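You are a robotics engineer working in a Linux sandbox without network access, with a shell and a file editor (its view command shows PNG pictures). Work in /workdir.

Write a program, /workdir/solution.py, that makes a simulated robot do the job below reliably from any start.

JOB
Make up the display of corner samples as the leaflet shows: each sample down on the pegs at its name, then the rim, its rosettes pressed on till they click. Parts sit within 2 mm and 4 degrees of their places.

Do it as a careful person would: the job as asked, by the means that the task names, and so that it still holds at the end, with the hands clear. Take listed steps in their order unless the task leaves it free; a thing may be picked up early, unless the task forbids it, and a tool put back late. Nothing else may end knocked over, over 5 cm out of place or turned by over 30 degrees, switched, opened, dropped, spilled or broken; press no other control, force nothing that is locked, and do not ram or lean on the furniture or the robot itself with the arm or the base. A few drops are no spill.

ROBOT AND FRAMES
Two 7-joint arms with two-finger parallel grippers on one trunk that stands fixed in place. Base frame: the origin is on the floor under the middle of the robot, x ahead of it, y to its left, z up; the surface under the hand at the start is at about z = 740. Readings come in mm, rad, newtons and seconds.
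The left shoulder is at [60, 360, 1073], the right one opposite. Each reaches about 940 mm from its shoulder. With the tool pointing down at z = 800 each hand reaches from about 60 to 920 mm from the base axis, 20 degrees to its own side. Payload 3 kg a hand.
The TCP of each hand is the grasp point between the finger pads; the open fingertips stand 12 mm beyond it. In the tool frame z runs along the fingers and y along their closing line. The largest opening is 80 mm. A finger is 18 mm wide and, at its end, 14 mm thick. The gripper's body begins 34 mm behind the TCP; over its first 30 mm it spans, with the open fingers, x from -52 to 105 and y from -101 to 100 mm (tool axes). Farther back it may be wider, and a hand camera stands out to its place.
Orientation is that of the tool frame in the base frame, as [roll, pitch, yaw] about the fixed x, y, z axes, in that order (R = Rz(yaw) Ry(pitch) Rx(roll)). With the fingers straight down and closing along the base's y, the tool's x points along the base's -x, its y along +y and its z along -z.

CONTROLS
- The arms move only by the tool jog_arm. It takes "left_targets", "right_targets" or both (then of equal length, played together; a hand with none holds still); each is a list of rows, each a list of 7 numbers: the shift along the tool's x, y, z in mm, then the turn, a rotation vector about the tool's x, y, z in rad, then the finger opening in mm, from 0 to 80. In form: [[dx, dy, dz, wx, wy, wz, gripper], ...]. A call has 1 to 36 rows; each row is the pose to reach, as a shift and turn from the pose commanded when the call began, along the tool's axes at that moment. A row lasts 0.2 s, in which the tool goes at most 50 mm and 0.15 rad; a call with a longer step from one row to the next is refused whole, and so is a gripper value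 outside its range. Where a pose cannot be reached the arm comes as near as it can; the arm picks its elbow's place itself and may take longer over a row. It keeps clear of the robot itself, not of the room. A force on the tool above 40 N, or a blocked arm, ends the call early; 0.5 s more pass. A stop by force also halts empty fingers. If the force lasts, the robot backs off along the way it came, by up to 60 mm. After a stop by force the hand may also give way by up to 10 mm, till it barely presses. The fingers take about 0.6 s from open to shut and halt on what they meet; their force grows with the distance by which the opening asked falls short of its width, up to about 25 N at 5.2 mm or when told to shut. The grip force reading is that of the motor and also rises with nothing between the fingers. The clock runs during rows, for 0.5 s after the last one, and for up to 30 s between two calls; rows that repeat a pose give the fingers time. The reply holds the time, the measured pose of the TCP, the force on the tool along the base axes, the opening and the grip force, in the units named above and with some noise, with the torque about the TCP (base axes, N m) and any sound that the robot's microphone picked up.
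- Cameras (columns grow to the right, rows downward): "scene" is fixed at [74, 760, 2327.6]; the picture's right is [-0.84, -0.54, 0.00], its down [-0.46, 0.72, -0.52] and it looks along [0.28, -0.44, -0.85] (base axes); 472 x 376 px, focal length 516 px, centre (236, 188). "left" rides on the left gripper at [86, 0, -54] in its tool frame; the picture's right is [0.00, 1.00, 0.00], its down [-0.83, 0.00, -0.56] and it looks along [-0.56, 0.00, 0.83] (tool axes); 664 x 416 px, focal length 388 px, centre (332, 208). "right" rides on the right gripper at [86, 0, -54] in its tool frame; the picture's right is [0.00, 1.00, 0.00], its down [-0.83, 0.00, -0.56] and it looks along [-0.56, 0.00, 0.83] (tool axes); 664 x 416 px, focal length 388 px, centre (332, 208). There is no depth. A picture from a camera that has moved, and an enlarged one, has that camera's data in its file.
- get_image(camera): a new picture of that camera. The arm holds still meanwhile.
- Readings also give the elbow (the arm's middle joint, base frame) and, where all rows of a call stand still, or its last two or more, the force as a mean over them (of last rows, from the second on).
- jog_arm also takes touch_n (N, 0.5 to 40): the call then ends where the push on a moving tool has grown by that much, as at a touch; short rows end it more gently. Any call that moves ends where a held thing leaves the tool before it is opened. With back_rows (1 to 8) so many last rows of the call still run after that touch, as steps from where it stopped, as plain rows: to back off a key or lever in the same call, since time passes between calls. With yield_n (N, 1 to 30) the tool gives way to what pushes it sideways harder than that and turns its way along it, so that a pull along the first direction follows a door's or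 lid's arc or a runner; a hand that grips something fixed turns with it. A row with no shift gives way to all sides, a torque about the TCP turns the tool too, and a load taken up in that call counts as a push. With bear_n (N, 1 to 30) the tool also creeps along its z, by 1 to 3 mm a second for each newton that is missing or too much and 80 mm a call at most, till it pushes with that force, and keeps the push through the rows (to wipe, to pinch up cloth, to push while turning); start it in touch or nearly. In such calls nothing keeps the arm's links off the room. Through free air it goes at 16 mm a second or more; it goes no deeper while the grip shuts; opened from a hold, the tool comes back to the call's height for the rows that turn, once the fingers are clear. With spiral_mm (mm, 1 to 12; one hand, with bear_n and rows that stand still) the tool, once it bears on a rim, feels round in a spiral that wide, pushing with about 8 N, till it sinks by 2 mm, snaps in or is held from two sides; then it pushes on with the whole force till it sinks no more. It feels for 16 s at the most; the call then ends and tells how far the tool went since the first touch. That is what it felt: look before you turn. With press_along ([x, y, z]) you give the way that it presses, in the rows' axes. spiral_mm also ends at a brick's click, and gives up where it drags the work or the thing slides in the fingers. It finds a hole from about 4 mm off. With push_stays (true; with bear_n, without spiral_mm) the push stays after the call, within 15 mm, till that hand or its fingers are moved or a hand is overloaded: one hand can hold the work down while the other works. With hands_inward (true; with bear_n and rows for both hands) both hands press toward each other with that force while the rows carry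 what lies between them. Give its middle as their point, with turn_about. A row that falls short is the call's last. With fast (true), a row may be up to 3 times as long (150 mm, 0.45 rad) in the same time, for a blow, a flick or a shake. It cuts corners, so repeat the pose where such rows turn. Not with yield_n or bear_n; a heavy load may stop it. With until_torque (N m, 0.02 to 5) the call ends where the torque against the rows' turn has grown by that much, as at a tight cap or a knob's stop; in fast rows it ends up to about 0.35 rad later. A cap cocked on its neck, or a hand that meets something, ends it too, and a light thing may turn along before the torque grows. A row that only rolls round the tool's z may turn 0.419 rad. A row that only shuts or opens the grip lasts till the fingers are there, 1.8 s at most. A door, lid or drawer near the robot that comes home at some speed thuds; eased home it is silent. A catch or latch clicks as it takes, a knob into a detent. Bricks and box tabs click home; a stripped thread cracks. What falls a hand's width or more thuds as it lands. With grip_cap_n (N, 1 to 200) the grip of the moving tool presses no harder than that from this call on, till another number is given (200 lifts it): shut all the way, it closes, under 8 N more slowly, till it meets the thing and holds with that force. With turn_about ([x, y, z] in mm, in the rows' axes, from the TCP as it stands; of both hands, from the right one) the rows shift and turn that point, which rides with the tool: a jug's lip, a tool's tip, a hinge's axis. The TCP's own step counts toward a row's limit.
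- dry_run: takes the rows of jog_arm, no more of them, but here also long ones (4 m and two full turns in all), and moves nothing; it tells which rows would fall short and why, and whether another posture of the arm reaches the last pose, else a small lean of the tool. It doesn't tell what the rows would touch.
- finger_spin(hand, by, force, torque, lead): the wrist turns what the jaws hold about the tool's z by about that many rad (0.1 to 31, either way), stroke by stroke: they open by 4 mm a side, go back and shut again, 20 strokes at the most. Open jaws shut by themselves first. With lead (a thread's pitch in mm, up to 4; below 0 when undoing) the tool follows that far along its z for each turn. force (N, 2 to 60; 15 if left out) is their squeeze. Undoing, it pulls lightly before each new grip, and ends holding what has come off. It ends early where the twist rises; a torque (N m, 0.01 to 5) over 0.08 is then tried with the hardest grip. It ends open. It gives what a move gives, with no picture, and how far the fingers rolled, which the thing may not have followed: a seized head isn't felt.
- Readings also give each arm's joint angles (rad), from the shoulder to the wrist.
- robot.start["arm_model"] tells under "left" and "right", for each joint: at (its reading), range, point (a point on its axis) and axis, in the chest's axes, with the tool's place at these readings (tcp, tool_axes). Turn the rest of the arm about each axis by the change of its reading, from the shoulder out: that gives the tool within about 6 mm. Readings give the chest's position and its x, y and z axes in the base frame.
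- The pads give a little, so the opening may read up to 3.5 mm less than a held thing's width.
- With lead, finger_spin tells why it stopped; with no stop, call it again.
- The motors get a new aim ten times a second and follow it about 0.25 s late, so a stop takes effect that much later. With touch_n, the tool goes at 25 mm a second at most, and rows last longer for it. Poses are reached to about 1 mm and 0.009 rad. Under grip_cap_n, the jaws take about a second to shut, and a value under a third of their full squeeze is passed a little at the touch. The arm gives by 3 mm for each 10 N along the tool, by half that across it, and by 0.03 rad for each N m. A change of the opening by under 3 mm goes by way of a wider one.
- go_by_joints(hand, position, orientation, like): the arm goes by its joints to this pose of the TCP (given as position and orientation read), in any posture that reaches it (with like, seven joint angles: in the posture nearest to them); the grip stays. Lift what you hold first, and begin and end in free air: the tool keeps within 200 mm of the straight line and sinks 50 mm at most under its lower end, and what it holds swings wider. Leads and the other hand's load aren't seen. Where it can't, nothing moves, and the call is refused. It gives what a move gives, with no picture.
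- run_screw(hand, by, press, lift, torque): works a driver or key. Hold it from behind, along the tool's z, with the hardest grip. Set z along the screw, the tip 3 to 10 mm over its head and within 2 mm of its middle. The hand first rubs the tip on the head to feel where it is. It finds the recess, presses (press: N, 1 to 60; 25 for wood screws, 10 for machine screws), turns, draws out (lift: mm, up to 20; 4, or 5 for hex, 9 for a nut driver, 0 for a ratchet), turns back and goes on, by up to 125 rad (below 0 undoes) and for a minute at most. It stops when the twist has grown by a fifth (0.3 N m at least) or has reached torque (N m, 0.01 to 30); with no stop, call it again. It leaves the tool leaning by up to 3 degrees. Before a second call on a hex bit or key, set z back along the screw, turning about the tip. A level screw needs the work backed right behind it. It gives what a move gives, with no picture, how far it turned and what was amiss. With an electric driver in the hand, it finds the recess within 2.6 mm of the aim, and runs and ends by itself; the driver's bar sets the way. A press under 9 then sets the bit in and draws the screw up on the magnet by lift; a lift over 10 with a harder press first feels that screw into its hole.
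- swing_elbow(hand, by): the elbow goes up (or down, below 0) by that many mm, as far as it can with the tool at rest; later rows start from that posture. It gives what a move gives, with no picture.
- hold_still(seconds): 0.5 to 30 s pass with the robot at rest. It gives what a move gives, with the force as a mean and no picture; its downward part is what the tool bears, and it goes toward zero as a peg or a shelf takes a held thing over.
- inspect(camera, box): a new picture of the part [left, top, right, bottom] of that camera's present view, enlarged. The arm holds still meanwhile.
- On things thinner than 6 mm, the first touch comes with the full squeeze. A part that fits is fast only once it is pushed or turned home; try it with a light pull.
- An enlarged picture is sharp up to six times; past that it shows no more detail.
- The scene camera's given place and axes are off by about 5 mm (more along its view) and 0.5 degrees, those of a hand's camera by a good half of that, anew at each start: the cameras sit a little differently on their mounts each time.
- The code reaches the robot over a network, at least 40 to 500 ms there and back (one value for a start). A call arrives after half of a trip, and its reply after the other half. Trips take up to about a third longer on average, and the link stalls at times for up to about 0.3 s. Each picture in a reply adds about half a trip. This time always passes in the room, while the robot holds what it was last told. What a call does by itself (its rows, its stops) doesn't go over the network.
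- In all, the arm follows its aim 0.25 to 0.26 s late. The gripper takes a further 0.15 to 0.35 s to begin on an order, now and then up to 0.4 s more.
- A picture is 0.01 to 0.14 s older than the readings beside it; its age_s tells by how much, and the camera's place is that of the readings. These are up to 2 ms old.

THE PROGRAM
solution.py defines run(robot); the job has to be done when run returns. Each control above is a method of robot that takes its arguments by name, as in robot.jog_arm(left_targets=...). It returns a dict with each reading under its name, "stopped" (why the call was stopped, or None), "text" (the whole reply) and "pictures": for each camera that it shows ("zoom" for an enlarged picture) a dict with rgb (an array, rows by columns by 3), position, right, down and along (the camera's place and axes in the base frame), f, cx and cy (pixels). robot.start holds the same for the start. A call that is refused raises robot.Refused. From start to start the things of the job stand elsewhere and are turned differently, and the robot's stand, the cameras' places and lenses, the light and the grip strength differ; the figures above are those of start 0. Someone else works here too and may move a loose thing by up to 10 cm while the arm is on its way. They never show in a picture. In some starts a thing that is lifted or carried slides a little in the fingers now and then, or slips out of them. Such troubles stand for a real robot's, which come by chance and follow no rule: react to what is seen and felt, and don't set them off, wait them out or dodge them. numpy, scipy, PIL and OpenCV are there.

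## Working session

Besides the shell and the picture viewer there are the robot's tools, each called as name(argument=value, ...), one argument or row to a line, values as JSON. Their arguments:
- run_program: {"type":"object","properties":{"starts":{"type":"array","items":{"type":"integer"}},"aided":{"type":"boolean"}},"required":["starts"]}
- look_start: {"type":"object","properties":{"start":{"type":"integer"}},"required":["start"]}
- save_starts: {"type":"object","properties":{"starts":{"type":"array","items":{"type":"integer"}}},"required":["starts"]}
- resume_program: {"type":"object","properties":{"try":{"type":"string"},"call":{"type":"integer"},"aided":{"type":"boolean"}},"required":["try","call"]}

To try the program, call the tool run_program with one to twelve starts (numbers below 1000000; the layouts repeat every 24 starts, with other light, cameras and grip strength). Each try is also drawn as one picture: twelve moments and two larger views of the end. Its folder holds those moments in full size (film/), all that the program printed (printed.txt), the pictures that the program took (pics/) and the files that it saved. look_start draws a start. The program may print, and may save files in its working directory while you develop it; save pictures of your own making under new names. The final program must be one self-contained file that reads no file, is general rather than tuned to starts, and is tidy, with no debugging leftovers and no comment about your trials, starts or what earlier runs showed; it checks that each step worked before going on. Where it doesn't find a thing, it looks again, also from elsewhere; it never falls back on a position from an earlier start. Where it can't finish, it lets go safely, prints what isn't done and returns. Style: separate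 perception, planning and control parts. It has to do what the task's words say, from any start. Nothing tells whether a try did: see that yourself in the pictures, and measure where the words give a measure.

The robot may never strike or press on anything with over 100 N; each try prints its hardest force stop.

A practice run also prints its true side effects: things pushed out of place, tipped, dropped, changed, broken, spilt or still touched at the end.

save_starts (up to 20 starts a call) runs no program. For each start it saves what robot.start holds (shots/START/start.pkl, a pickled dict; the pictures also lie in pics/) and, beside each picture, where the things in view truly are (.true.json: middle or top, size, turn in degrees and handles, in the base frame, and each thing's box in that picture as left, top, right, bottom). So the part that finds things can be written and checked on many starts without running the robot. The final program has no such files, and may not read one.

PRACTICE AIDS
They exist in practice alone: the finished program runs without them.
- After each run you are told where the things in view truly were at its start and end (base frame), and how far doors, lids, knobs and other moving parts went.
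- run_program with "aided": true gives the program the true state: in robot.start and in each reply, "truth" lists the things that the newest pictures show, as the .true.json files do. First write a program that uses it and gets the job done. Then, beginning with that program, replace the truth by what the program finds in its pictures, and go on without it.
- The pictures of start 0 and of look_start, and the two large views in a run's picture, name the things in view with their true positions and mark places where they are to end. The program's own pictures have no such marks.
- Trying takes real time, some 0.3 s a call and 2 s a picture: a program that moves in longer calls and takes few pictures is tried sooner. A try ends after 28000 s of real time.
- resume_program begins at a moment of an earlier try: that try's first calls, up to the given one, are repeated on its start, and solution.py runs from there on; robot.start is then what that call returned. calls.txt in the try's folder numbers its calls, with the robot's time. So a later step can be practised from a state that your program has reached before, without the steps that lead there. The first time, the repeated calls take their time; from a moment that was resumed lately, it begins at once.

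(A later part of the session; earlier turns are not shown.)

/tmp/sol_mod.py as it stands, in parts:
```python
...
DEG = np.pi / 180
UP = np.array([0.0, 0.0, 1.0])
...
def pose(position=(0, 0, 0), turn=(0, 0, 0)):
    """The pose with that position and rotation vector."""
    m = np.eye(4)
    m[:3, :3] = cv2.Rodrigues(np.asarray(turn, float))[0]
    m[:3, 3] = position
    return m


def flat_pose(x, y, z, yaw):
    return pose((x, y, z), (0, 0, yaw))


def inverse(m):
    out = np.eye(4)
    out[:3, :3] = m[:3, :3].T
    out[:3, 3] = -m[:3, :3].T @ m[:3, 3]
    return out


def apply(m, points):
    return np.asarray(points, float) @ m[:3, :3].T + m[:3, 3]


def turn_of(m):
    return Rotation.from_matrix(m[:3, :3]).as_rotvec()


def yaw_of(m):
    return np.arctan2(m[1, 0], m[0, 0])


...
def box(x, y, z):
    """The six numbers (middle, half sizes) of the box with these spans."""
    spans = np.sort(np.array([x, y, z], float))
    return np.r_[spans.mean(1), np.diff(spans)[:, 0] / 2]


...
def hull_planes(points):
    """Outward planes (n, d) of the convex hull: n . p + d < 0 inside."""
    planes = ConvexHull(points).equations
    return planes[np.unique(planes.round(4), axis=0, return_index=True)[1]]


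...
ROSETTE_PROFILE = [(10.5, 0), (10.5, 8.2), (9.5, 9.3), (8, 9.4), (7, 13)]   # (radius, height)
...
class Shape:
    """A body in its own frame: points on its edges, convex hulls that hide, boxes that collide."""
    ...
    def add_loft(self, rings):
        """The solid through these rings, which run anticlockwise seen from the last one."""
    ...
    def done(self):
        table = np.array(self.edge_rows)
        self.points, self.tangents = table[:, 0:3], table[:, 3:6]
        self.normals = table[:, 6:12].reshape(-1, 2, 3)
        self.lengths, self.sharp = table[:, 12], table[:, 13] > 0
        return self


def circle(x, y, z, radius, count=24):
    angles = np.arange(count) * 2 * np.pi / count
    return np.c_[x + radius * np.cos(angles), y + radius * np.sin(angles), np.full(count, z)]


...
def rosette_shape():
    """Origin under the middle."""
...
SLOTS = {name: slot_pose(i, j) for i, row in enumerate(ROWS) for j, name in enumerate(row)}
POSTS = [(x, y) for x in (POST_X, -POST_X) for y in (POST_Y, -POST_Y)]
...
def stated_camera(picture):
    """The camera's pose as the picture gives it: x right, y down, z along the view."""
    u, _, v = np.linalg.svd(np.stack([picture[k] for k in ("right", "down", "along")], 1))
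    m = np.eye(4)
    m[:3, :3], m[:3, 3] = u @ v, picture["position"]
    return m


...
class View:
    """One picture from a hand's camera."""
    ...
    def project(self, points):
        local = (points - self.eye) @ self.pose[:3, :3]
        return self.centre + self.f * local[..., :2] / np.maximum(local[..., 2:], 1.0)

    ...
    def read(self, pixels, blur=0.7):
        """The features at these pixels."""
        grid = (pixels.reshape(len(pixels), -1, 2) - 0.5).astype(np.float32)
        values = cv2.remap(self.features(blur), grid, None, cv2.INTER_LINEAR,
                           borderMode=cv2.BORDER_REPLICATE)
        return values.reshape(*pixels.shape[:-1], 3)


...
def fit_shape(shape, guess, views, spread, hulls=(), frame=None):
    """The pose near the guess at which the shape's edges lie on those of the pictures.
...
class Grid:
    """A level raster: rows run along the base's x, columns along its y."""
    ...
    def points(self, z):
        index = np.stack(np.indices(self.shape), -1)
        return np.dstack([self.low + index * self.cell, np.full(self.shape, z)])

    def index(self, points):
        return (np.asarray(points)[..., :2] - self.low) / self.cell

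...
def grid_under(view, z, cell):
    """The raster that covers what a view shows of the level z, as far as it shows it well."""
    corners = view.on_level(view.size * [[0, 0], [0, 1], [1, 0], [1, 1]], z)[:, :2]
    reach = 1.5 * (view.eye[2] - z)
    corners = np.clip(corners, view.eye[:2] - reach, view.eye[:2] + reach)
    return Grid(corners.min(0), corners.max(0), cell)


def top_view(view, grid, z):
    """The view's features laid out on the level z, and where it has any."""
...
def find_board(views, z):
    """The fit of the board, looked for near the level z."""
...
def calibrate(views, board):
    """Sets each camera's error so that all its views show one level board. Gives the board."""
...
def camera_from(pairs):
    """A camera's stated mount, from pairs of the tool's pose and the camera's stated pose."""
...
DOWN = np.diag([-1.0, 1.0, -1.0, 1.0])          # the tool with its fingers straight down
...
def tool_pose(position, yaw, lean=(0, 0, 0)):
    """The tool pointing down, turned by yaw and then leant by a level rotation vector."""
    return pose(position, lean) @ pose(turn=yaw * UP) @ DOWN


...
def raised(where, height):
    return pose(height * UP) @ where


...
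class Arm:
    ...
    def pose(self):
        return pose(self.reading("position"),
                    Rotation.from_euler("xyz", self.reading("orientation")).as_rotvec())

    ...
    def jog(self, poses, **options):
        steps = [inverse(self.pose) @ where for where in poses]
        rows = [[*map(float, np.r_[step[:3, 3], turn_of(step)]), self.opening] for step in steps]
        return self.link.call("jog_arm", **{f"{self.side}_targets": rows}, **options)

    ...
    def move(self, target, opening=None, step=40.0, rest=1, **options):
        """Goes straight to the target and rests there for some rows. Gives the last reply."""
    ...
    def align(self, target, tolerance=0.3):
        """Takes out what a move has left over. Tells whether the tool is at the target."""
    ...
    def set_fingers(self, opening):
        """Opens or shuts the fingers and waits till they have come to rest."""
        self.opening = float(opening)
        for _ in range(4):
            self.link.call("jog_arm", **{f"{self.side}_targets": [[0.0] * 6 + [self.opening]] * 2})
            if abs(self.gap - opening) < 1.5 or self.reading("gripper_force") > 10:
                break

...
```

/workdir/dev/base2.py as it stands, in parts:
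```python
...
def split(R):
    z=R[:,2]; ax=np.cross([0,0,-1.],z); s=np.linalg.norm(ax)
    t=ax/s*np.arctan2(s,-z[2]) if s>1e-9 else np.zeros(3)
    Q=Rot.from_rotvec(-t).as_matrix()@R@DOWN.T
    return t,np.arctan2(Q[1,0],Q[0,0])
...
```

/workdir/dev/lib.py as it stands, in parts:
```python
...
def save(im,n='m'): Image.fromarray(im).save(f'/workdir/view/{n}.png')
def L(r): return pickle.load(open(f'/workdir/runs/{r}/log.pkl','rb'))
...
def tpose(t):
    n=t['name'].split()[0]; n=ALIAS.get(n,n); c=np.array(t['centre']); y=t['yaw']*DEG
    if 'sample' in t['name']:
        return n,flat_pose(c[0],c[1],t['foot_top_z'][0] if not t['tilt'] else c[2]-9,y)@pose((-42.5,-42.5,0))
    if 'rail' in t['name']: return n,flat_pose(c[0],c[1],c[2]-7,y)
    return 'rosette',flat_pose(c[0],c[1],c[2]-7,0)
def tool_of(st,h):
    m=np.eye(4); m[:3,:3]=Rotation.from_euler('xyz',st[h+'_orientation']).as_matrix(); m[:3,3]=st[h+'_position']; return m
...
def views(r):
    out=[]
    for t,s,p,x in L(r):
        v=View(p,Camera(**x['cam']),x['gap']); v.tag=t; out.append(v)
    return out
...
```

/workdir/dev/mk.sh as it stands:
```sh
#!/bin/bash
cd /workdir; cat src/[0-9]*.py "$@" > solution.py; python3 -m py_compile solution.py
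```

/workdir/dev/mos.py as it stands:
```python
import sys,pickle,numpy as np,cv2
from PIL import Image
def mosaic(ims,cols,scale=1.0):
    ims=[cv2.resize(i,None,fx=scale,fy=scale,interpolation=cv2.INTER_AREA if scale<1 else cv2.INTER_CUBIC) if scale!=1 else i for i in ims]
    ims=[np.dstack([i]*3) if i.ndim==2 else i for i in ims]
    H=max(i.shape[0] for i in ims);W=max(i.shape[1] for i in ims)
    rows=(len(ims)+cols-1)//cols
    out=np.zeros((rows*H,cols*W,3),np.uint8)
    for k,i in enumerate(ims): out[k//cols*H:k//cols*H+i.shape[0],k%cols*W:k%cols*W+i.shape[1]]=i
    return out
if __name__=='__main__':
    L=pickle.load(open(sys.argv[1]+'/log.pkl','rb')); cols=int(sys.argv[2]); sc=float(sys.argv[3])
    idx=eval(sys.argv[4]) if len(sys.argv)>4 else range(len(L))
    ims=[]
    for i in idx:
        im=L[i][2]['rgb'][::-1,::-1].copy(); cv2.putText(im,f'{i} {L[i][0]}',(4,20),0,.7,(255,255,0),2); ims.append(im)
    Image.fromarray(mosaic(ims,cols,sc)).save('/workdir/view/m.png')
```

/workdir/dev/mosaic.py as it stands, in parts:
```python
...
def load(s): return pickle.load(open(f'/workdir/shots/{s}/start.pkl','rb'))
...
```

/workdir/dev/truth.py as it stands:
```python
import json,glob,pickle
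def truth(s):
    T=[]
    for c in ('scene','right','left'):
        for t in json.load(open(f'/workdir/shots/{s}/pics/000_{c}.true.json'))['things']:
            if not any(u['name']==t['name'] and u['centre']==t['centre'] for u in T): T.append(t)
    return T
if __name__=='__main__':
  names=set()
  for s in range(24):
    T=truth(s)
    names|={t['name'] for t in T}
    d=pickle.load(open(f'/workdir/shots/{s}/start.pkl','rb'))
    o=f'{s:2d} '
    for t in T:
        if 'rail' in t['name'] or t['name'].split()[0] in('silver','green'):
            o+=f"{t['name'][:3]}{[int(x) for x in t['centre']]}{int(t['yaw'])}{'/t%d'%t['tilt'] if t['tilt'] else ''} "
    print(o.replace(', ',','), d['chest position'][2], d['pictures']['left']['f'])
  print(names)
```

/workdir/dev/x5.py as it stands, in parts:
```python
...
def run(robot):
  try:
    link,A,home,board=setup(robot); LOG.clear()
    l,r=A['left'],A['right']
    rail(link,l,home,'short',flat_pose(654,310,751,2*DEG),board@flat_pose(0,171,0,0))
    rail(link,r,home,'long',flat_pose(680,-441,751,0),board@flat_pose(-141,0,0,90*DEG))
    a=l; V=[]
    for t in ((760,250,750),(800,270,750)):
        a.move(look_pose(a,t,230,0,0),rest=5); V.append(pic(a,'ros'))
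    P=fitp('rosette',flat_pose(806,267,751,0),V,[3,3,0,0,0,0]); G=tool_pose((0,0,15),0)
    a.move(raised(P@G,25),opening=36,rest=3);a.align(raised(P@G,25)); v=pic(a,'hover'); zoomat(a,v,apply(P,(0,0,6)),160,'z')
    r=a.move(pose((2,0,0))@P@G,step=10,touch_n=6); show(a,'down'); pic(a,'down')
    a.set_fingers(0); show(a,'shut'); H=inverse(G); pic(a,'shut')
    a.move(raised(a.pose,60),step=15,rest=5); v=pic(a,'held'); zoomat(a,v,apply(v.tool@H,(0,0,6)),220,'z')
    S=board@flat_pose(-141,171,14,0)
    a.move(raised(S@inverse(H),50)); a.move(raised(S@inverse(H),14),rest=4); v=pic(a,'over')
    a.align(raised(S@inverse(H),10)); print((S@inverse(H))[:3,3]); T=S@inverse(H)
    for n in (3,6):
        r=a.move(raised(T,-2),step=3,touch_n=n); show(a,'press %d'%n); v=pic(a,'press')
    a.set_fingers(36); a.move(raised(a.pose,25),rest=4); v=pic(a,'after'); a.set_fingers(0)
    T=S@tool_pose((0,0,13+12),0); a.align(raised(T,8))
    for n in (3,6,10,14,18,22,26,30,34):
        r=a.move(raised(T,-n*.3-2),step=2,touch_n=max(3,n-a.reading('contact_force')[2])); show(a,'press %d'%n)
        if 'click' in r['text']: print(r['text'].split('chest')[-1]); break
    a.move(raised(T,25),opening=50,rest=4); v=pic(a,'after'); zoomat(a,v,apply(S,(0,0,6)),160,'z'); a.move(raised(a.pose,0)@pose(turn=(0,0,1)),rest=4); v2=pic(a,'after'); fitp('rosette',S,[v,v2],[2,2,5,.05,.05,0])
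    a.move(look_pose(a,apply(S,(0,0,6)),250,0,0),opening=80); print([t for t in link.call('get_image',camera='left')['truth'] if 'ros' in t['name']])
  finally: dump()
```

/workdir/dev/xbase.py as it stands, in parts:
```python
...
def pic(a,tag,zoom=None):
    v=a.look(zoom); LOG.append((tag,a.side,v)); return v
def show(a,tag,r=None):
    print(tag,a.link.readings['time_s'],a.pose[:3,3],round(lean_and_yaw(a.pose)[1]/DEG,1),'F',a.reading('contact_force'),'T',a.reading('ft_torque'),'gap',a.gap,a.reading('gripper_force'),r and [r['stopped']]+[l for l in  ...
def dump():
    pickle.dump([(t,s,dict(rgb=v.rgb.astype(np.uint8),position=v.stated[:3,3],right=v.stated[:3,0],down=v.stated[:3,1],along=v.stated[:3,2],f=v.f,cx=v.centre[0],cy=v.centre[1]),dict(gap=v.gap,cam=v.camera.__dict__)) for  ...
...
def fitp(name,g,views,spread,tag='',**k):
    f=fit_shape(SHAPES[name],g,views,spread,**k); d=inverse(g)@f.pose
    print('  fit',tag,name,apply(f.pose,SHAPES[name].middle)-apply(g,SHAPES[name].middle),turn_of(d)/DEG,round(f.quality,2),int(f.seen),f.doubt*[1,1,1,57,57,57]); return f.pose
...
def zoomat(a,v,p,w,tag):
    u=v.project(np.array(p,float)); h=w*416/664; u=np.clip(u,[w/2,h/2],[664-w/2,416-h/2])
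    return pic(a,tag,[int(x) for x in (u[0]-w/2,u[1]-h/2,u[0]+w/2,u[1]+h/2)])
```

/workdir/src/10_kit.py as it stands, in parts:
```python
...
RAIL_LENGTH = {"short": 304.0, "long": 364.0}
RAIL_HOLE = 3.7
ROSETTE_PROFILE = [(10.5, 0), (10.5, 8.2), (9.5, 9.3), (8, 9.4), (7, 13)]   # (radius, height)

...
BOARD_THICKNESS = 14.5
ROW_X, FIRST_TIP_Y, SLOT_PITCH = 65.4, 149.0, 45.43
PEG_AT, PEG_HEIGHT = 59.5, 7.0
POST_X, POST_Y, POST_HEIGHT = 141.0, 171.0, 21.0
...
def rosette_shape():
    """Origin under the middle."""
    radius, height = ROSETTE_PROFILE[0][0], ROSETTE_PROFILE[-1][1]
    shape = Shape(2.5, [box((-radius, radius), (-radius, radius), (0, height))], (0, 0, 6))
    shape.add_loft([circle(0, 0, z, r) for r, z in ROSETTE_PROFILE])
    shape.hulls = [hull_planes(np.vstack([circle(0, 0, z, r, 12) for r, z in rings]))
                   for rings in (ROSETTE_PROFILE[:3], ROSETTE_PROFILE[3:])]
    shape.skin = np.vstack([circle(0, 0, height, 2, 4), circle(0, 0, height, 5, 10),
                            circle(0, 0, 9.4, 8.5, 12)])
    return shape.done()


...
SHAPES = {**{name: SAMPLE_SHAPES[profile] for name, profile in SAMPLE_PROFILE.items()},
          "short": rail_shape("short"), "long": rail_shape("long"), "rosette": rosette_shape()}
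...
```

View /workdir/view/m.png

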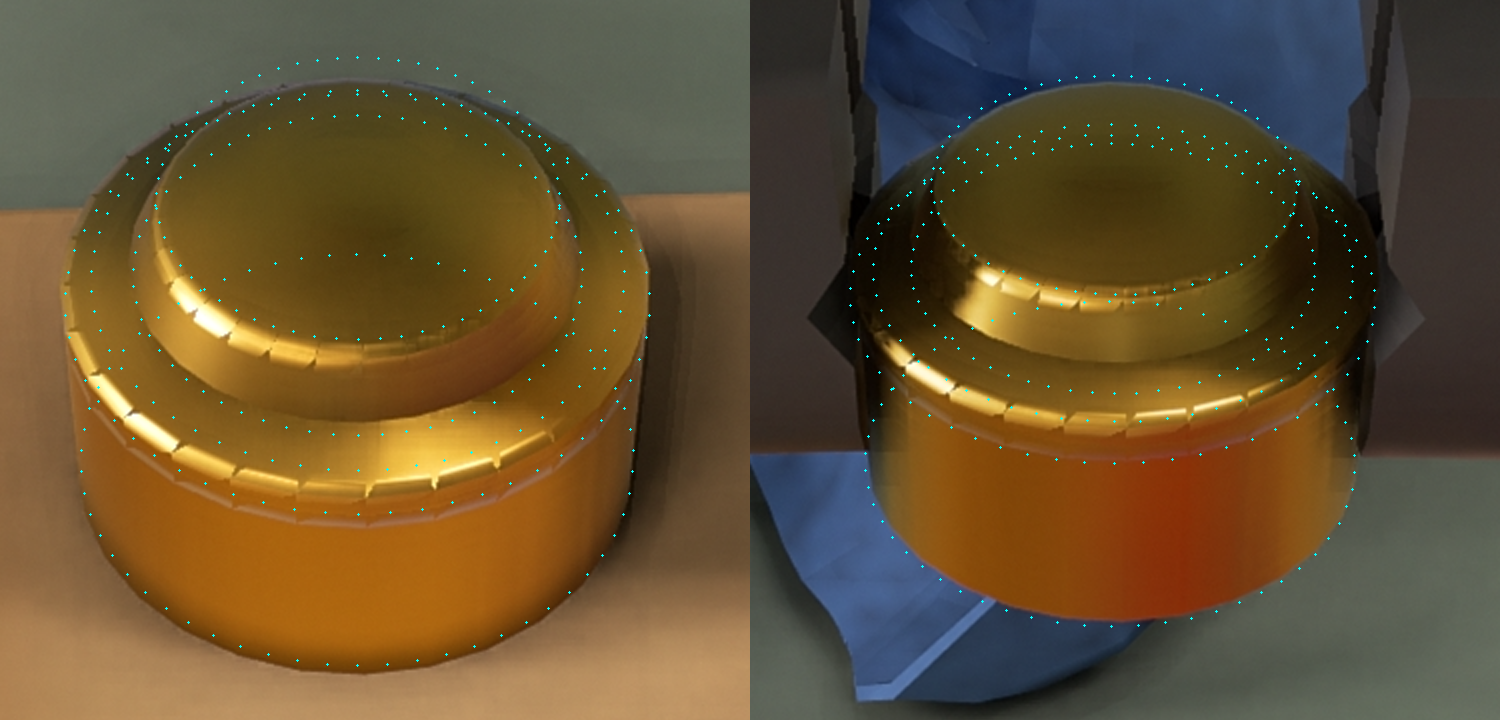

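```bash
cd /workdir/dev && cat > t_ros2.py <<'E'
from lib import *
V=views('014_start0'); W=views('013_start0')
def mk(prof):
    S.ROSETTE_PROFILE[:]=prof; return rosette_shape()
for prof in ([(10.5,0),(10.5,9.3),(8,9.7),(6.9,12.6)],[(10.5,0),(10.5,8.8),(10,9.5),(8,9.7),(6.9,12.6)],[(10.5,0),(10.5,9.4),(8,9.6),(6.8,12.5)],[(10.5,0),(10.5,9.2),(8,9.5),(6.8,12.4)],[(10.5,0),(10.5,9.5),(8,9.8),(6.8,12.7)]):
    S.ROSETTE_PROFILE[:]=prof
    sh=Shape(2.5,[box((-10.5,10.5),(-10.5,10.5),(0,13))],(0,0,6)); sh.add_loft([circle(0,0,z,r) for r,z in prof])
    k=len(prof)-2
    sh.hulls=[hull_planes(np.vstack([circle(0,0,z,r,12) for r,z in rings])) for rings in (prof[:k],prof[k:])]; sh.done()
    f=fit_shape(sh,flat_pose(806.3,266.8,751,0),[V[i] for i in (10,11,12,13,14)],[2,2,0,0,0,0]); H=inverse(V[15].tool)@f.pose
    print(prof,f.pose[:3,3],round(f.quality,2),H[:3,3])
    for vs in ([V[17]],[V[16]],[V[18]],[V[15]],[W[13]],[W[14]]):
        h=H if vs[0] in V else pose((0,0,13))@DOWN
        o=[]
        for sp in ([2,1,0,0,0,0],[2,1,2,0,0,0],[2,1,2,0,.1,0]):
            g=fit_shape(sh,vs[0].tool@h,vs,sp,frame=vs[0].tool); q=inverse(vs[0].tool)@g.pose; o.append(f"{q[[0,2],3]} {turn_of(q@DOWN)[1]/DEG:5.1f} q{g.quality:.2f}")
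        print('     ',*o,sep=' | ')
E
python3 t_ros2.py | head -21
cat > t_peg.py <<'E'
from lib import *
V=views('010_start0')[:8]+[views('014_start0')[i] for i in ()]
b,_,_=calibrate(V,flat_pose(654.8,-66,754.3,0)); print(b[:3,3])
def pin(h):
    sh=Shape(1.5,middle=(0,0,h/2)); prof=[(3,0),(3,h-1.6),(1.9,h)]
    sh.add_loft([circle(0,0,z,r,16) for r,z in prof]); sh.hulls=[hull_planes(np.vstack([circle(0,0,z,r,12) for r,z in prof]))]; return sh.done()
for x,y in POSTS:
    f=fit_shape(pin(21),b@pose((x,y,0)),V,[1.5,1.5,0,0,0,0]); print(x,y,(inverse(b)@f.pose)[:3,3],round(f.quality,2),int(f.seen))
o=[]
for n,s in SLOTS.items():
    r=[]
    for p in ((59.5,9,0),(9,59.5,0)):
        f=fit_shape(pin(7),b@s@pose(p),V,[1.5,1.5,0,0,0,0]); r+=list((inverse(b@s)@f.pose)[:2,3])
    o.append(r)
print(np.array(o).T, np.median(o,0))
E
python3 t_peg.py
```

```text
[(10.5, 0), (10.5, 9.3), (8, 9.7), (6.9, 12.6)] [805.8  266.95 751.  ] 0.72 [ 2.24  0.42 14.71]
      | [ 1.74 14.71]  -0.6 q0.89 | [ 1.93 14.56]  -0.6 q0.89 | [ 1.96 14.54]  -0.5 q0.89
      | [ 1.65 14.71]  -0.6 q0.84 | [ 1.25 15.  ]  -0.6 q0.86 | [ 1.39 14.96]  -0.1 q0.86
      | [ 1.79 14.71]  -0.6 q0.83 | [ 1.81 14.71]  -0.6 q0.83 | [ 0.88 15.24]  -3.3 q0.86
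      | [ 1.69 14.71]  -0.6 q0.84 | [ 1.46 14.89]  -0.6 q0.85 | [ 1.54 14.87]  -0.4 q0.85
      | [-0.44 13.  ]   0.0 q0.80 | [-1.17 13.52]   0.0 q0.83 | [-0.53 13.21]   2.0 q0.84
      | [-0.07 13.  ]  -0.0 q0.83 | [-0.26 13.17]  -0.0 q0.84 | [-1.1  13.53]  -2.7 q0.87
[(10.5, 0), (10.5, 8.8), (10, 9.5), (8, 9.7), (6.9, 12.6)] [805.97 266.91 751.  ] 0.75 [ 2.07  0.39 14.71]
      | [ 1.72 14.71]  -0.6 q0.87 | [ 1.99 14.5 ]  -0.6 q0.88 | [ 2.2  14.43]   0.4 q0.89
      | [ 1.57 14.71]  -0.6 q0.85 | [ 1.36 14.87]  -0.6 q0.86 | [ 1.26 14.9 ]  -1.0 q0.86
      | [ 1.7  14.71]  -0.6 q0.81 | [ 1.81 14.62]  -0.6 q0.81 | [ 0.97 15.06]  -3.5 q0.84
      | [ 1.66 14.71]  -0.6 q0.84 | [ 1.5  14.83]  -0.6 q0.84 | [ 1.51 14.83]  -0.6 q0.84
      | [-0.57 13.  ]   0.0 q0.79 | [-1.08 13.45]   0.0 q0.81 | [-1.89 13.74]  -3.2 q0.79
      | [-0.01 13.  ]  -0.0 q0.81 | [-0.34 13.26]  -0.0 q0.82 | [-0.96 13.33]  -3.0 q0.83
[(10.5, 0), (10.5, 9.4), (8, 9.6), (6.8, 12.5)] [805.77 266.98 751.  ] 0.72 [ 2.26  0.46 14.71]
      | [ 1.73 14.71]  -0.6 q0.87 | [ 2.21 14.35]  -0.6 q0.88 | [ 2.35 14.25]  -0.0 q0.88
      | [ 1.59 14.71]  -0.6 q0.84 | [ 1.41 14.85]  -0.6 q0.85 | [ 1.56 14.77]  -0.3 q0.84
      | [ 1.81 14.71]  -0.6 q0.84 | [ 1.8  14.72]  -0.6 q0.84 | [ 1.02 15.11]  -3.3 q0.86
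      | [ 1.65 14.71]  -0.6 q0.86 | [ 1.64 14.73]  -0.6 q0.85 | [ 1.1  14.95]  -2.5 q0.83
      | [-0.58 13.  ]   0.0 q0.81 | [-1.1  13.39]   0.0 q0.83 | [-0.53 13.14]   1.6 q0.84
      | [-0.09 13.  ]  -0.0 q0.85 | [-0.11 13.02]  -0.0 q0.86 | [-0.78 13.35]  -2.0 q0.87
[654.29 -65.91 756.64]
141.0 171.0 [140.99 171.12  -0.  ] 0.73 106
141.0 -171.0 [ 140.82 -170.44   -0.  ] 0.68 100
-141.0 171.0 [-140.82  171.1    -0.  ] 0.81 124
-141.0 -171.0 [-140.74 -170.43    0.  ] 0.71 110
[[59.86 59.86 59.86 59.87 59.82 59.82 59.83 59.85 59.9  59.89 59.87 59.79]
 [ 8.92  8.9   8.92  8.97  9.01  8.87  8.88  8.9   8.9   8.91  8.92  8.92]
 [ 8.89  8.94  8.93  8.88  8.85  8.88  8.9   8.95  8.95  8.93  8.97  8.92]
 [59.78 59.83 59.85 59.91 59.84 59.9  59.83 59.81 59.83 59.84 59.84 59.85]] [59.86  8.91  8.92 59.84]
```

```bash
cd /workdir && python3 - <<'E'
p='src/10_kit.py'; s=open(p).read()
s=s.replace("[(10.5, 0), (10.5, 8.2), (9.5, 9.3), (8, 9.4), (7, 13)]","[(10.5, 0), (10.5, 9.3), (8, 9.7), (6.9, 12.6)]")
s=s.replace("(ROSETTE_PROFILE[:3], ROSETTE_PROFILE[3:])","(ROSETTE_PROFILE[:2], ROSETTE_PROFILE[2:])").replace("circle(0, 0, 9.4, 8.5, 12)","circle(0, 0, 9.6, 9, 12)")
s=s.replace("65.4, 149.0, 45.43","65.46, 148.85, 45.456").replace("PEG_AT, PEG_HEIGHT = 59.5, 7.0","PEG_AT, PEG_HEIGHT = 60.0, 7.0")
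open(p,'w').write(s)
E
cd dev; cat > t_board.py <<'E'
from lib import *
out={}
def pin(h):
    sh=Shape(1.5,middle=(0,0,h/2)); prof=[(3,0),(3,h-1.6),(1.9,h)]
    sh.add_loft([circle(0,0,z,r,16) for r,z in prof]); sh.hulls=[hull_planes(np.vstack([circle(0,0,z,r,12) for r,z in prof]))]; return sh.done()
for s in (0,2,4,5,6,7,16,18,19,20,21,22):
    l=L(f'009_start{s}'); t0=time.time()
    ok=[i for i,e in enumerate(l) if np.linalg.norm((inverse(tool_of(e[3],e[1]))@stated_camera(e[2]))[:3,3]-[86.3,0,-54.2])<3.2]
    cams={h:camera_from([(tool_of(l[i][3],h),stated_camera(l[i][2])) for i in ok if l[i][1]==h]) for h in('left','right')}
    V=[View(e[2],cams[e[1]],80) for e in l]
    f=find_board([V[0]],754.5); C=[V[i] for i in (0,1,2,3,7,8,9,10) if i in ok]
    b,rms,n=calibrate(C,f.pose)
    P=np.array([(inverse(b)@fit_shape(pin(21),b@pose((x,y,0)),C,[1.5,1.5,0,0,0,0]).pose)[:2,3]-(x,y) for x,y in POSTS])
    Q=np.array([(inverse(b@sl)@fit_shape(pin(7),b@sl@pose(p),C,[1.5,1.5,0,0,0,0]).pose)[:2,3]-p[:2] for sl in list(SLOTS.values())[::2] for p in ((60,9,0),(9,60,0))])
    print(s,b[:3,3],round(yaw_of(b)/DEG,2),round(rms,2),n,len(ok),'posts',P.ravel(),'pegs',np.median(Q,0))
    out[s]=(cams,b)
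pickle.dump(out,open('cals.pkl','wb'))
E
python3 t_board.py
```

```text
0 [654.78 -65.78 754.28] 0.0 0.21 8 14 posts [-0.26  0.11 -0.25  0.02  0.22 -0.11  0.08  0.46] pegs [-0.1  -0.09]
2 [655.24  34.53 754.4 ] -0.17 0.19 8 14 posts [0.3  0.35 0.02 0.24 0.05 0.24 0.13 0.24] pegs [-0.21 -0.22]
4 [654.89 -15.82 754.43] 0.03 0.12 8 14 posts [ 0.01  0.19 -0.32  0.11 -0.02  0.05  0.21  0.13] pegs [-0.08 -0.1 ]
5 [ 654.84 -115.86  753.64] -0.09 0.16 8 14 posts [-0.08  0.09 -0.27  0.36  0.06  0.08 -0.03 -0.11] pegs [-0.06 -0.1 ]
6 [654.53 -65.97 754.02] 0.02 0.14 8 14 posts [-0.17  0.14 -0.31  0.28  0.12 -0.1   0.3   0.22] pegs [-0.12 -0.16]
7 [ 654.98 -166.19  754.48] -0.06 2.95 8 14 posts [-0.2   0.18 -0.12  0.31  0.13 -0.05 -0.1   0.28] pegs [-0.17 -0.24]
16 [ 654.92 -115.71  754.07] -0.08 0.15 8 14 posts [ 0.01  0.42  0.1   0.42 -0.05  0.13 -0.03  0.07] pegs [-0.17 -0.18]
18 [ 655.   -115.77  753.94] 0.03 0.13 8 14 posts [-0.18  0.22 -0.02  0.2  -0.01  0.01 -0.11 -0.01] pegs [-0.09 -0.11]
19 [654.57  34.3  754.21] -0.0 0.17 8 14 posts [-0.07  0.03 -0.31  0.26  0.11  0.12  0.05  0.13] pegs [-0.1 -0.1]
20 [654.78 -15.62 753.94] -0.04 0.14 8 14 posts [-0.13  0.02 -0.14  0.2   0.22 -0.13  0.21  0.07] pegs [-0.09 -0.12]
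21 [705.17 -15.78 754.49] -0.02 0.16 8 14 posts [ 0.04 -0.09  0.06  0.24  0.08 -0.07  0.09  0.34] pegs [-0.09 -0.09]
22 [654.73  33.81 754.51] -0.08 0.14 7 14 posts [-0.06 -0.24 -0.11  0.14  0.02 -0.33  0.14  0.16] pegs [-0.05 -0.01]
```

```bash
cd /workdir && sed -i 's/65.46, 148.85, 45.456/65.46, 148.8, 45.456/' src/10_kit.py && cat > src/30_find.py <<'E'
# ======================================================================================
# Perception: finding the loose parts
# ======================================================================================

CELL = 2.0
# Outlines seen from above, as strokes (direction, from, to, offset, weight) about the origin.
# Direction 0 and 1 are edges along x and y, 2 a dark hole; below zero, there must be none.
OUTLINES = {
    "sample": [stroke for d in (0, 1) for stroke in (
        (d, 4, 82, 0, 1), (d, 22, 82, 18, 1), (d, 2, 16, 85, 0.7))],
    **{kind: [(0, 8 - n / 2, n / 2 - 8, s * 11, 1) for s in (1, -1)]
       + [(1, -8, 8, s * n / 2, 0.3) for s in (1, -1)]
       + [(2, s * (n / 2 - 11), s * (n / 2 - 11), 0, 0.8) for s in (1, -1)]
       for kind, n in RAIL_LENGTH.items()},
}


def soften(values, half):
    return values ** 2 / (values ** 2 + half ** 2)


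def blob_map(channel, radius):
    """How much brighter each cell's disc is than the ring round it."""
    inner, outer = (cv2.GaussianBlur(channel, (0, 0), k * radius / CELL) for k in (0.6, 1.5))
    return np.maximum(inner - outer, 0)


def stroke_maps(values, valid):
    """How plainly each cell lies on an edge along x, on one along y, or on a dark hole."""
    maps = []
    for along in (0, 1):
        size = (1, 7) if along == 0 else (7, 1)
        slope = cv2.blur(cv2.Sobel(values, -1, 1 - along, along, ksize=1), size)
        strength = soften(np.sqrt(cv2.transform(slope * slope, np.ones((1, 3)))), 0.14)
        maps.append(cv2.dilate(strength, np.ones((1, 3) if along == 0 else (3, 1))))
    holes = soften(blob_map(-values[..., 0], RAIL_HOLE), 0.15)
    maps.append(cv2.dilate(holes, np.ones((5, 5))))
    return [np.where(valid, m, np.float32(0.3)) for m in maps]


def outline_score(sums, strokes, quarter, pad):
    """The mean over the strokes, turned by so many quarter turns, for the origin at each cell."""
    rows, columns = np.array(sums[0][0].shape) - 2 * pad
    turn = np.linalg.matrix_power([[0, -1], [1, 0]], quarter)
    score = 0
    for kind, start, end, offset, weight in strokes:
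        ends = np.array([(start, offset), (end, offset)])[:, ::-1 if kind == 1 else 1] @ turn.T
        low, high = np.sort(np.rint(ends / CELL).astype(int), axis=0) + pad
        axis = (kind + quarter) % 2
        table = sums[2 if kind == 2 else axis][axis]
        low[axis] -= 1
        total = [table[i:i + rows, j:j + columns] for i, j in (low, high)]
        score = score + (total[1] - total[0]) * (weight / (high[axis] - low[axis]))
    return score / sum(stroke[4] for stroke in strokes)


def peaks(score, least, apart):
    tops = (score > least) & (score >= cv2.dilate(score, np.ones((apart, apart))))
    return np.argwhere(tops)


def outline_hints(view, kinds, z, around=None):
    """Places on the level z where the view shows such outlines: (score, kind, pose)."""
    grid = grid_under(view, z, CELL)
    if around is not None:
        grid = Grid(around[0][:2] - around[1], around[0][:2] + around[1], CELL)
    values, valid = top_view(view, grid, z)
    size, pad = int(np.hypot(*grid.shape)), int(RAIL_LENGTH["long"] / 2 / CELL) + 3
    hints = []
    for angle in np.arange(0, 90, 2 if set(kinds) & set(RAIL_LENGTH) else 5) * DEG:
        turn = pose(turn=angle * UP)[:2, :2]
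        origin = np.array(grid.shape) / 2 - turn @ [size / 2, size / 2]
        warp = np.c_[turn[::-1, ::-1], origin[::-1]]
        turned, known = (cv2.warpAffine(image, warp, (size, size), flags=cv2.WARP_INVERSE_MAP | 1)
                         for image in (values, valid.astype(np.float32)))
        maps = stroke_maps(turned, cv2.erode(known, np.ones((5, 5))) > 0.99)
        sums = [[np.pad(m, pad, constant_values=0.3).cumsum(axis) for axis in (0, 1)] for m in maps]
        for kind in kinds:
            for quarter in range(4 if kind == "sample" else 2):
                score = outline_score(sums, OUTLINES[kind], quarter, pad).astype(np.float32)
                for cell in peaks(score, 0.55, 7):
                    x, y = grid.low + (turn @ cell + origin) * CELL
                    hints.append((score[tuple(cell)], kind,
                                  flat_pose(x, y, z, angle + quarter * np.pi / 2)))
    return hints


def rosette_hints(view, z):
    """Places on the level z where the view shows a small patch as yellow as brass."""
    grid = grid_under(view, z, CELL)
    values, valid = top_view(view, grid, z)
    yellow = np.where(valid, -values[..., 2], np.median(-values[..., 2][valid]))
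    score = soften(blob_map(yellow, ROSETTE_PROFILE[0][0]), 0.12) * valid
    return [(score[tuple(cell)], "rosette", flat_pose(*grid.low + cell * CELL, z, 0))
            for cell in peaks(score, 0.35, 7)]


E
cat > dev/t_hint.py <<'E'
from lib import *
C=pickle.load(open('cals.pkl','rb'))
def sviews(s):
    l=L(f'009_start{s}'); return [View(e[2],C[s][0][e[1]],80) for e in l]
def tr(s):
    T=[tpose(t) for t in truth(s) if 'ros' not in t['name']]
    return T
if __name__=='__main__':
  for s in map(int,sys.argv[1:]):
    V=sviews(s); T=tr(s); H=[]; t0=time.time()
    for i in (0,4,5,6,7,11,12,13): H+=[(*h,i) for h in outline_hints(V[i],['sample','short','long'],760)]
    print(s,len(H),round(time.time()-t0,1))
    H.sort(key=lambda h:-h[0]); keep=[]
    for sc,k,w,i in H:
        sh=SHAPES['black' if k=='sample' else k]; m=apply(w,sh.middle); per=2*np.pi if k=='sample' else np.pi
        da=lambda a,b:abs((yaw_of(a)-yaw_of(b)+per/2)%per-per/2)
        if any(k==k2 and np.linalg.norm(m-m2)<12 and da(w,w2)<.25 for _,k2,w2,m2,_ in keep): continue
        t=[n for n,u in T if (k==n or (k=='sample' and n not in RAIL_LENGTH)) and np.linalg.norm((m-apply(u,sh.middle))[:2])<10 and da(w,u)<.15]
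        keep.append((sc,k,w,m,t[0] if t else '-'))
    for k in ('sample','short','long'): print('  ',k,sum(e[1]==k for e in keep),' '.join(f'{t[:3]}{sc*100:.0f}' for sc,k2,w,m,t in [e for e in keep if e[1]==k][:24 if k=='sample' else 7]))
E
cd dev && python3 t_board.py >/dev/null && python3 t_hint.py 0 2 4 5 16 19 20
```

```text
0 29203 11.9
   sample 2390 plu96 blu96 whi95 red95 pin94 gol93 red93 gre93 ora91 sil91 bla91 pin91 wal90 wal87 -86 -84 -82 -82 -80 -79 -79 -79 -79 -79
   short 338 sho81 -77 -74 -73 -72 sho72 -72
   long 185 lon80 lon78 -72 -72 -71 -69 -68
2 25372 12.3
   sample 1986 plu96 blu95 red94 whi94 gre93 pin93 gol92 wal90 pin89 sil88 ora88 bla87 -83 -83 -82 pin81 -80 -80 -80 -79 -79 -79 -79 -78
   short 209 sho79 -75 -70 -69 -68 -68 -67
   long 107 lon70 -70 -66 -65 -64 -64 -64
4 28491 10.6
   sample 2273 plu96 red96 blu96 pin95 gol94 gre93 ora92 sil91 wal91 bla90 whi90 wal87 -85 -85 pin84 -82 -82 -80 -80 -80 -80 -79 -79 -79
   short 284 sho83 sho72 -71 -71 -70 -69 -69
   long 154 lon75 -73 -72 -67 lon66 -66 -66
5 33667 9.8
   sample 2550 red97 plu97 blu96 pin95 gol94 gre93 ora93 bla92 sil92 -91 wal90 whi89 -88 wal87 -85 -85 pin85 -82 -81 -81 -81 -81 -81 -80
   short 376 sho86 -77 -77 -75 -74 -71 -70
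   long 222 lon77 -75 -70 -69 -68 -67 -66
16 37521 9.6
   sample 2754 plu96 red96 blu96 pin96 whi95 gol94 gre93 sil91 ora91 pin91 wal90 bla87 -87 -86 -85 -83 -83 wal82 -81 -80 -79 -79 -79 -79
   short 411 -78 -77 -76 -75 -72 -72 -72
   long 205 lon75 -72 lon71 -67 -67 -67 -67
19 30504 9.3
   sample 2353 plu97 blu96 red96 whi95 gol95 pin94 red93 ora92 wal92 sil91 pin91 bla90 wal90 gre88 -85 -84 -83 -83 -83 -82 -82 -82 -81 -81
   short 374 -75 -73 sho72 -70 -70 -70 -69
   long 198 lon75 -72 -68 -67 -67 -67 -67
20 31523 9.4
   sample 2466 plu96 red96 blu95 pin95 whi95 gol93 gre93 sil92 ora92 wal91 pin90 wal90 bla90 -86 -85 -83 -82 -82 pin81 -81 -81 -81 -81 -80
   short 393 sho78 sho77 -75 -70 -70 -70 -69
   long 220 lon76 lon74 -70 -68 -67 -65 -65
```

```bash
cd /workdir/dev && cat > t_maps.py <<'E'
from t_hint import *
ims=[]
for s,i in ((2,5),(16,12),(16,5),(19,12)):
    v=sviews(s)[i]; g=grid_under(v,757,CELL); val,ok=top_view(v,g,757)
    rgb=cv2.remap(v.rgb,(v.project(g.points(757))-.5).astype('f'),None,cv2.INTER_LINEAR).astype(np.uint8)
    m=stroke_maps(val,ok)
    ims+= [rgb[::-1,::-1], (np.dstack(m)*255).astype(np.uint8)[::-1,::-1]]
save(mosaic(ims,4,1.15))
E
python3 t_maps.py
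```

```text
(no output)
```

View /workdir/view/m.png

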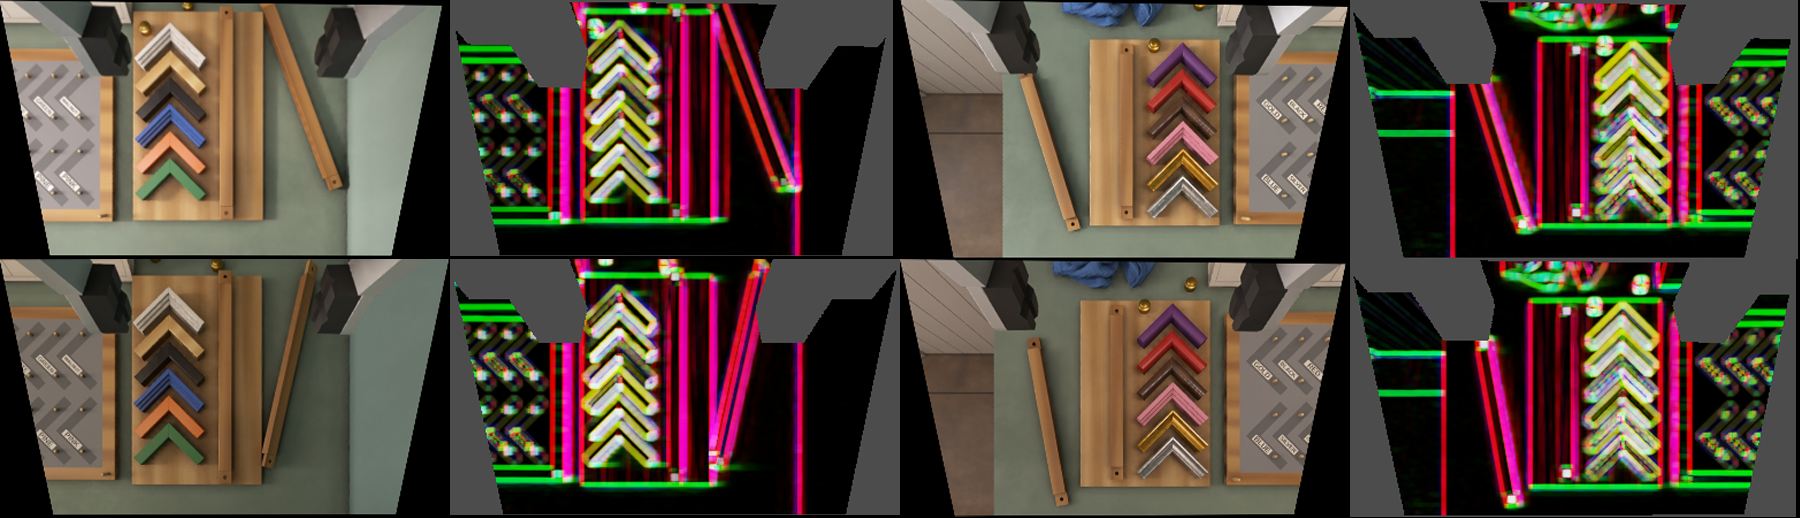

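```bash
cd /workdir/dev && python3 truth.py | cut -c1-175 | sed 's/sil\[[^]]*\]-\?[0-9]*//; s/gre\[[^]]*\]-\?[0-9]*//' && cat > t_w.py <<'E'
from t_hint import *
ims=[]
for s in (2,16,20):
    V=sviews(s)
    for i in (5,6):
        v=V[i]; im=np.clip(v.rgb*1.3,0,255).astype(np.uint8)
        for y in np.arange(-800,-499,50):
            p=v.project(np.array([[x,y,740] for x in np.arange(400,1100,25.)]))
            for q in p: cv2.circle(im,tuple(q.astype(int)),1,(255,0,0) if y%100 else (255,255,0),-1)
        im=im[::-1,::-1].copy(); q=v.size-v.project(np.array([750,-600,740.])); cv2.putText(im,'-600',tuple(q.astype(int)),0,.4,(255,255,0)); ims.append(im)
save(mosaic([ims[i] for i in (1,3,5,0,2,4)],3,.9))
E
python3 t_w.py
```

```text
 0   sho[654,310,758]2 lon[680,-441,758]0 sho[653,358,758]2 lon[680,-489,758]0  1072.9 388.2
 1   sho[662,330,758]0 lon[680,-441,758]0 sho[609,427,755]-156/t6 lon[680,-489,758]0  1072.9 388.2
 2   sho[662,427,758]-2 lon[691,-347,758]0 sho[680,518,747]-177 lon[734,-477,747]21  1072.9 388.2
 3   sho[556,326,758]-174 lon[680,-441,758]0 sho[675,452,747]23 lon[680,-489,758]0  1072.9 388.2
 4   sho[665,359,758]0 lon[680,-391,758]0 sho[675,467,753]-14/t7 lon[758,-509,747]20  1072.9 388.2
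 5   sho[670,271,758]0 lon[680,-491,758]0 sho[689,374,754]-26/t6 lon[606,-562,757]-11/t14  1073.0 388.2
 6   sho[679,404,747]-4 lon[670,-468,758]-4 sho[644,330,758]-3 lon[725,-564,747]-4  1073.2 388.2
 7   sho[677,340,747]173 lon[688,-557,758]4 sho[666,272,758]2 lon[593,-646,755]17/t10  1072.9 388.2
 8   sho[669,356,758]-4 lon[680,-441,758]0 sho[652,454,754]-22/t7 lon[742,-538,747]-178  1072.9 388.2
 9   sho[662,318,758]-2 lon[680,-441,758]0 sho[664,366,758]-2 lon[669,-567,747]-6  1072.9 388.2
10   sho[684,392,747]174 lon[661,-502,758]-179 sho[670,307,758]-4 lon[591,-585,754]169/t11  1073.0 388.2
11   sho[666,304,758]-3 lon[680,-441,758]0 sho[669,352,758]-3 lon[643,-565,747]164  1073.1 388.2
12   sho[660,283,758]-2 lon[680,-491,758]0 sho[670,369,755]12/t9 lon[680,-539,758]0  1073.1 388.2
13   sho[665,359,758]0 lon[680,-391,758]0 sho[683,478,747]12 lon[682,-533,747]-6  1073.0 388.2
14   sho[658,315,758]6 lon[688,-453,758]3 sho[678,438,753]159/t5 lon[690,-501,758]3  1073.0 388.2
15   sho[664,315,758]-1 lon[680,-441,758]0 sho[700,428,754]-32/t5 lon[680,-489,758]0  1072.8 388.2
16   sho[665,259,758]0 lon[680,-491,758]0 sho[637,397,747]-163 lon[704,-603,752]-12/t31  1072.9 388.2
17   sho[673,411,758]-2 lon[680,-341,758]0 sho[639,502,755]-163/t7 lon[621,-464,747]160  1073.1 388.2
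18   sho[660,273,758]5 lon[680,-491,758]0 sho[565,364,747]19 lon[810,-550,758]-2  1072.8 388.2
19 /t10  sho[665,409,758]0 lon[692,-358,758]0 sho[616,533,747]-170 lon[761,-461,754]-21/t6  1072.9 388.2
20   sho[665,359,758]0 lon[682,-401,758]-2 sho[661,460,752]171/t32 lon[681,-449,758]-2  1073.0 388.2
21   sho[707,362,758]1 lon[730,-391,758]0 sho[657,439,755]-7/t15 lon[696,-507,753]161/t6  1072.9 388.2
22   sho[657,417,758]4 lon[527,-366,758]177 sho[653,525,747]1 lon[569,-446,747]0  1072.9 388.2
23   sho[670,412,758]-3 lon[614,-457,747]-175 sho[635,550,747]20 lon[695,-389,758]4  1073.1 388.2
{'white corner sample', 'short rim rail', 'green corner sample', 'black corner sample', 'orange corner sample', 'pink corner sample', 'purple corner sample', 'brown corner sam
```

View /workdir/view/m.png

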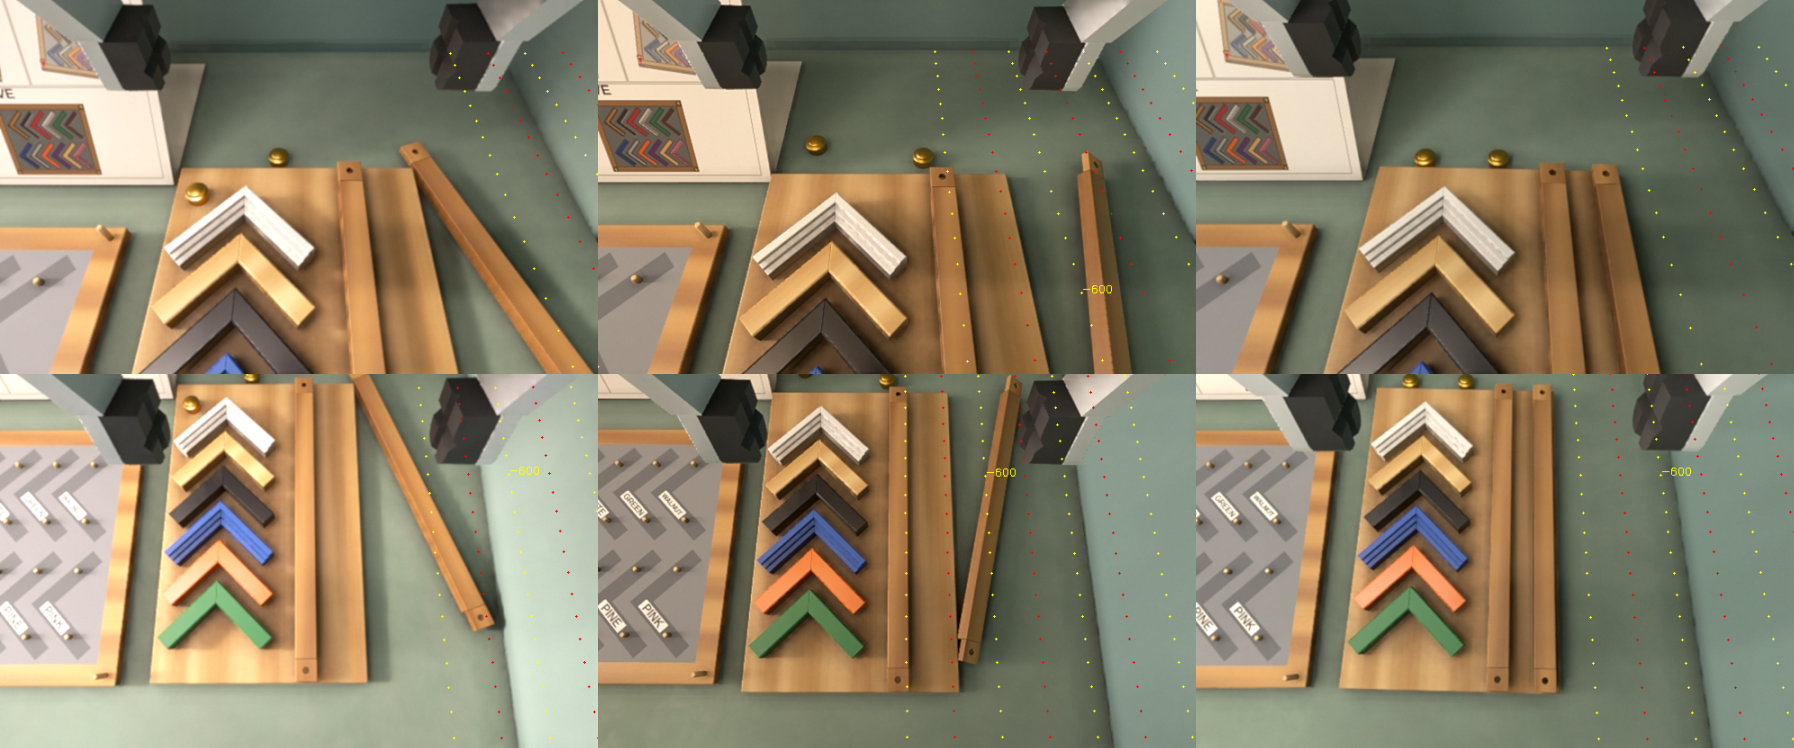

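```bash
cd /workdir && python3 - <<'E'
s=open('dev/x4.py').read()
i=s.index("    P=fitp('rosette',flat_pose(806"); j=s.index("  finally")
s=s[:i]+"""    P=fitp('rosette',flat_pose(806,267,751,0),V,[3,3,0,0,0,0]); G=tool_pose((0,0,15),0)
    a.move(raised(P@G,25),opening=36,rest=3);a.align(raised(P@G,25))
    r=a.move(P@G,step=10,touch_n=6); a.set_fingers(0); H=inverse(a.pose)@P
    a.move(raised(a.pose,60),step=15,rest=5)
    S=board@flat_pose(-141,171,14,0)
    a.move(raised(S@inverse(H),50)); a.move(raised(S@inverse(H),14),rest=4); v=pic(a,'over'); v=zoomat(a,v,apply(v.tool@H,(0,0,6)),220,'z')
    H=inverse(v.tool)@fitp('rosette',v.tool@H,[v],[2,1,0,0,0,0],frame=v.tool)
    a.align(raised(S@inverse(H),10)); print((S@inverse(H))[:3,3]); T=S@inverse(H)
    for n in (3,5,7):
        r=a.move(raised(T,-2),step=3,touch_n=n); show(a,'press %d'%n)
    v=pic(a,'press')
    if a.pose[2,3]<T[2,3]+4.5:
      a.set_fingers(36); a.move(raised(a.pose,25),rest=4); v=pic(a,'after'); a.set_fingers(0)
      T=S@tool_pose((0,0,12.6+11.7),0); a.align(raised(T,8)); print(T[2,3]); a.move(raised(T,-2),step=2,touch_n=3); show(a,'touch')
      for n in (6,10,14,18,22,26,30):
        r=a.jog([a.pose]*8,bear_n=n); show(a,'bear %d'%n)
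        if 'click' in r['text']: print(r['text'].split('chest')[-1]); break
      a.move(raised(T,25),opening=50,rest=4); v=pic(a,'after'); z=zoomat(a,v,apply(S,(0,0,6)),160,'z'); a.move(raised(a.pose,0)@pose(turn=(0,0,1)),rest=4); v2=pic(a,'after'); fitp('rosette',S,[z,v2],[2,2,5,.05,.05,0])
    a.move(home['left']); a=A['right']; P=flat_pose(680,-489,751,0)
    for off in (80,150):
        G=tool_pose((-off,0,14.5),0); a.move(raised(P@G,30),opening=34); a.align(raised(P@G,30)); a.move(P@G,step=10,touch_n=5); a.set_fingers(0); H=inverse(a.pose)@P; T=a.pose
        a.move(raised(T,40),step=10,rest=5); show(a,'lift'); fitp('long',a.pose@H,[pic(a,'off')],[0,1,3,0,.15,.01],frame=a.pose)
        a.move(pose((-60,0,0))@raised(T,40),step=20); a.move(raised(T,40),step=20,rest=15); fitp('long',a.pose@H,[pic(a,'off')],[0,1,3,0,.15,.01],frame=a.pose)
        a.move(T,step=5,touch_n=5); a.set_fingers(34); a.move(raised(T,30))
"""+s[j:]
open('dev/x5.py','w').write(s)
E
dev/mk.sh dev/xbase.py dev/x5.py
```

```text
(no output)
```

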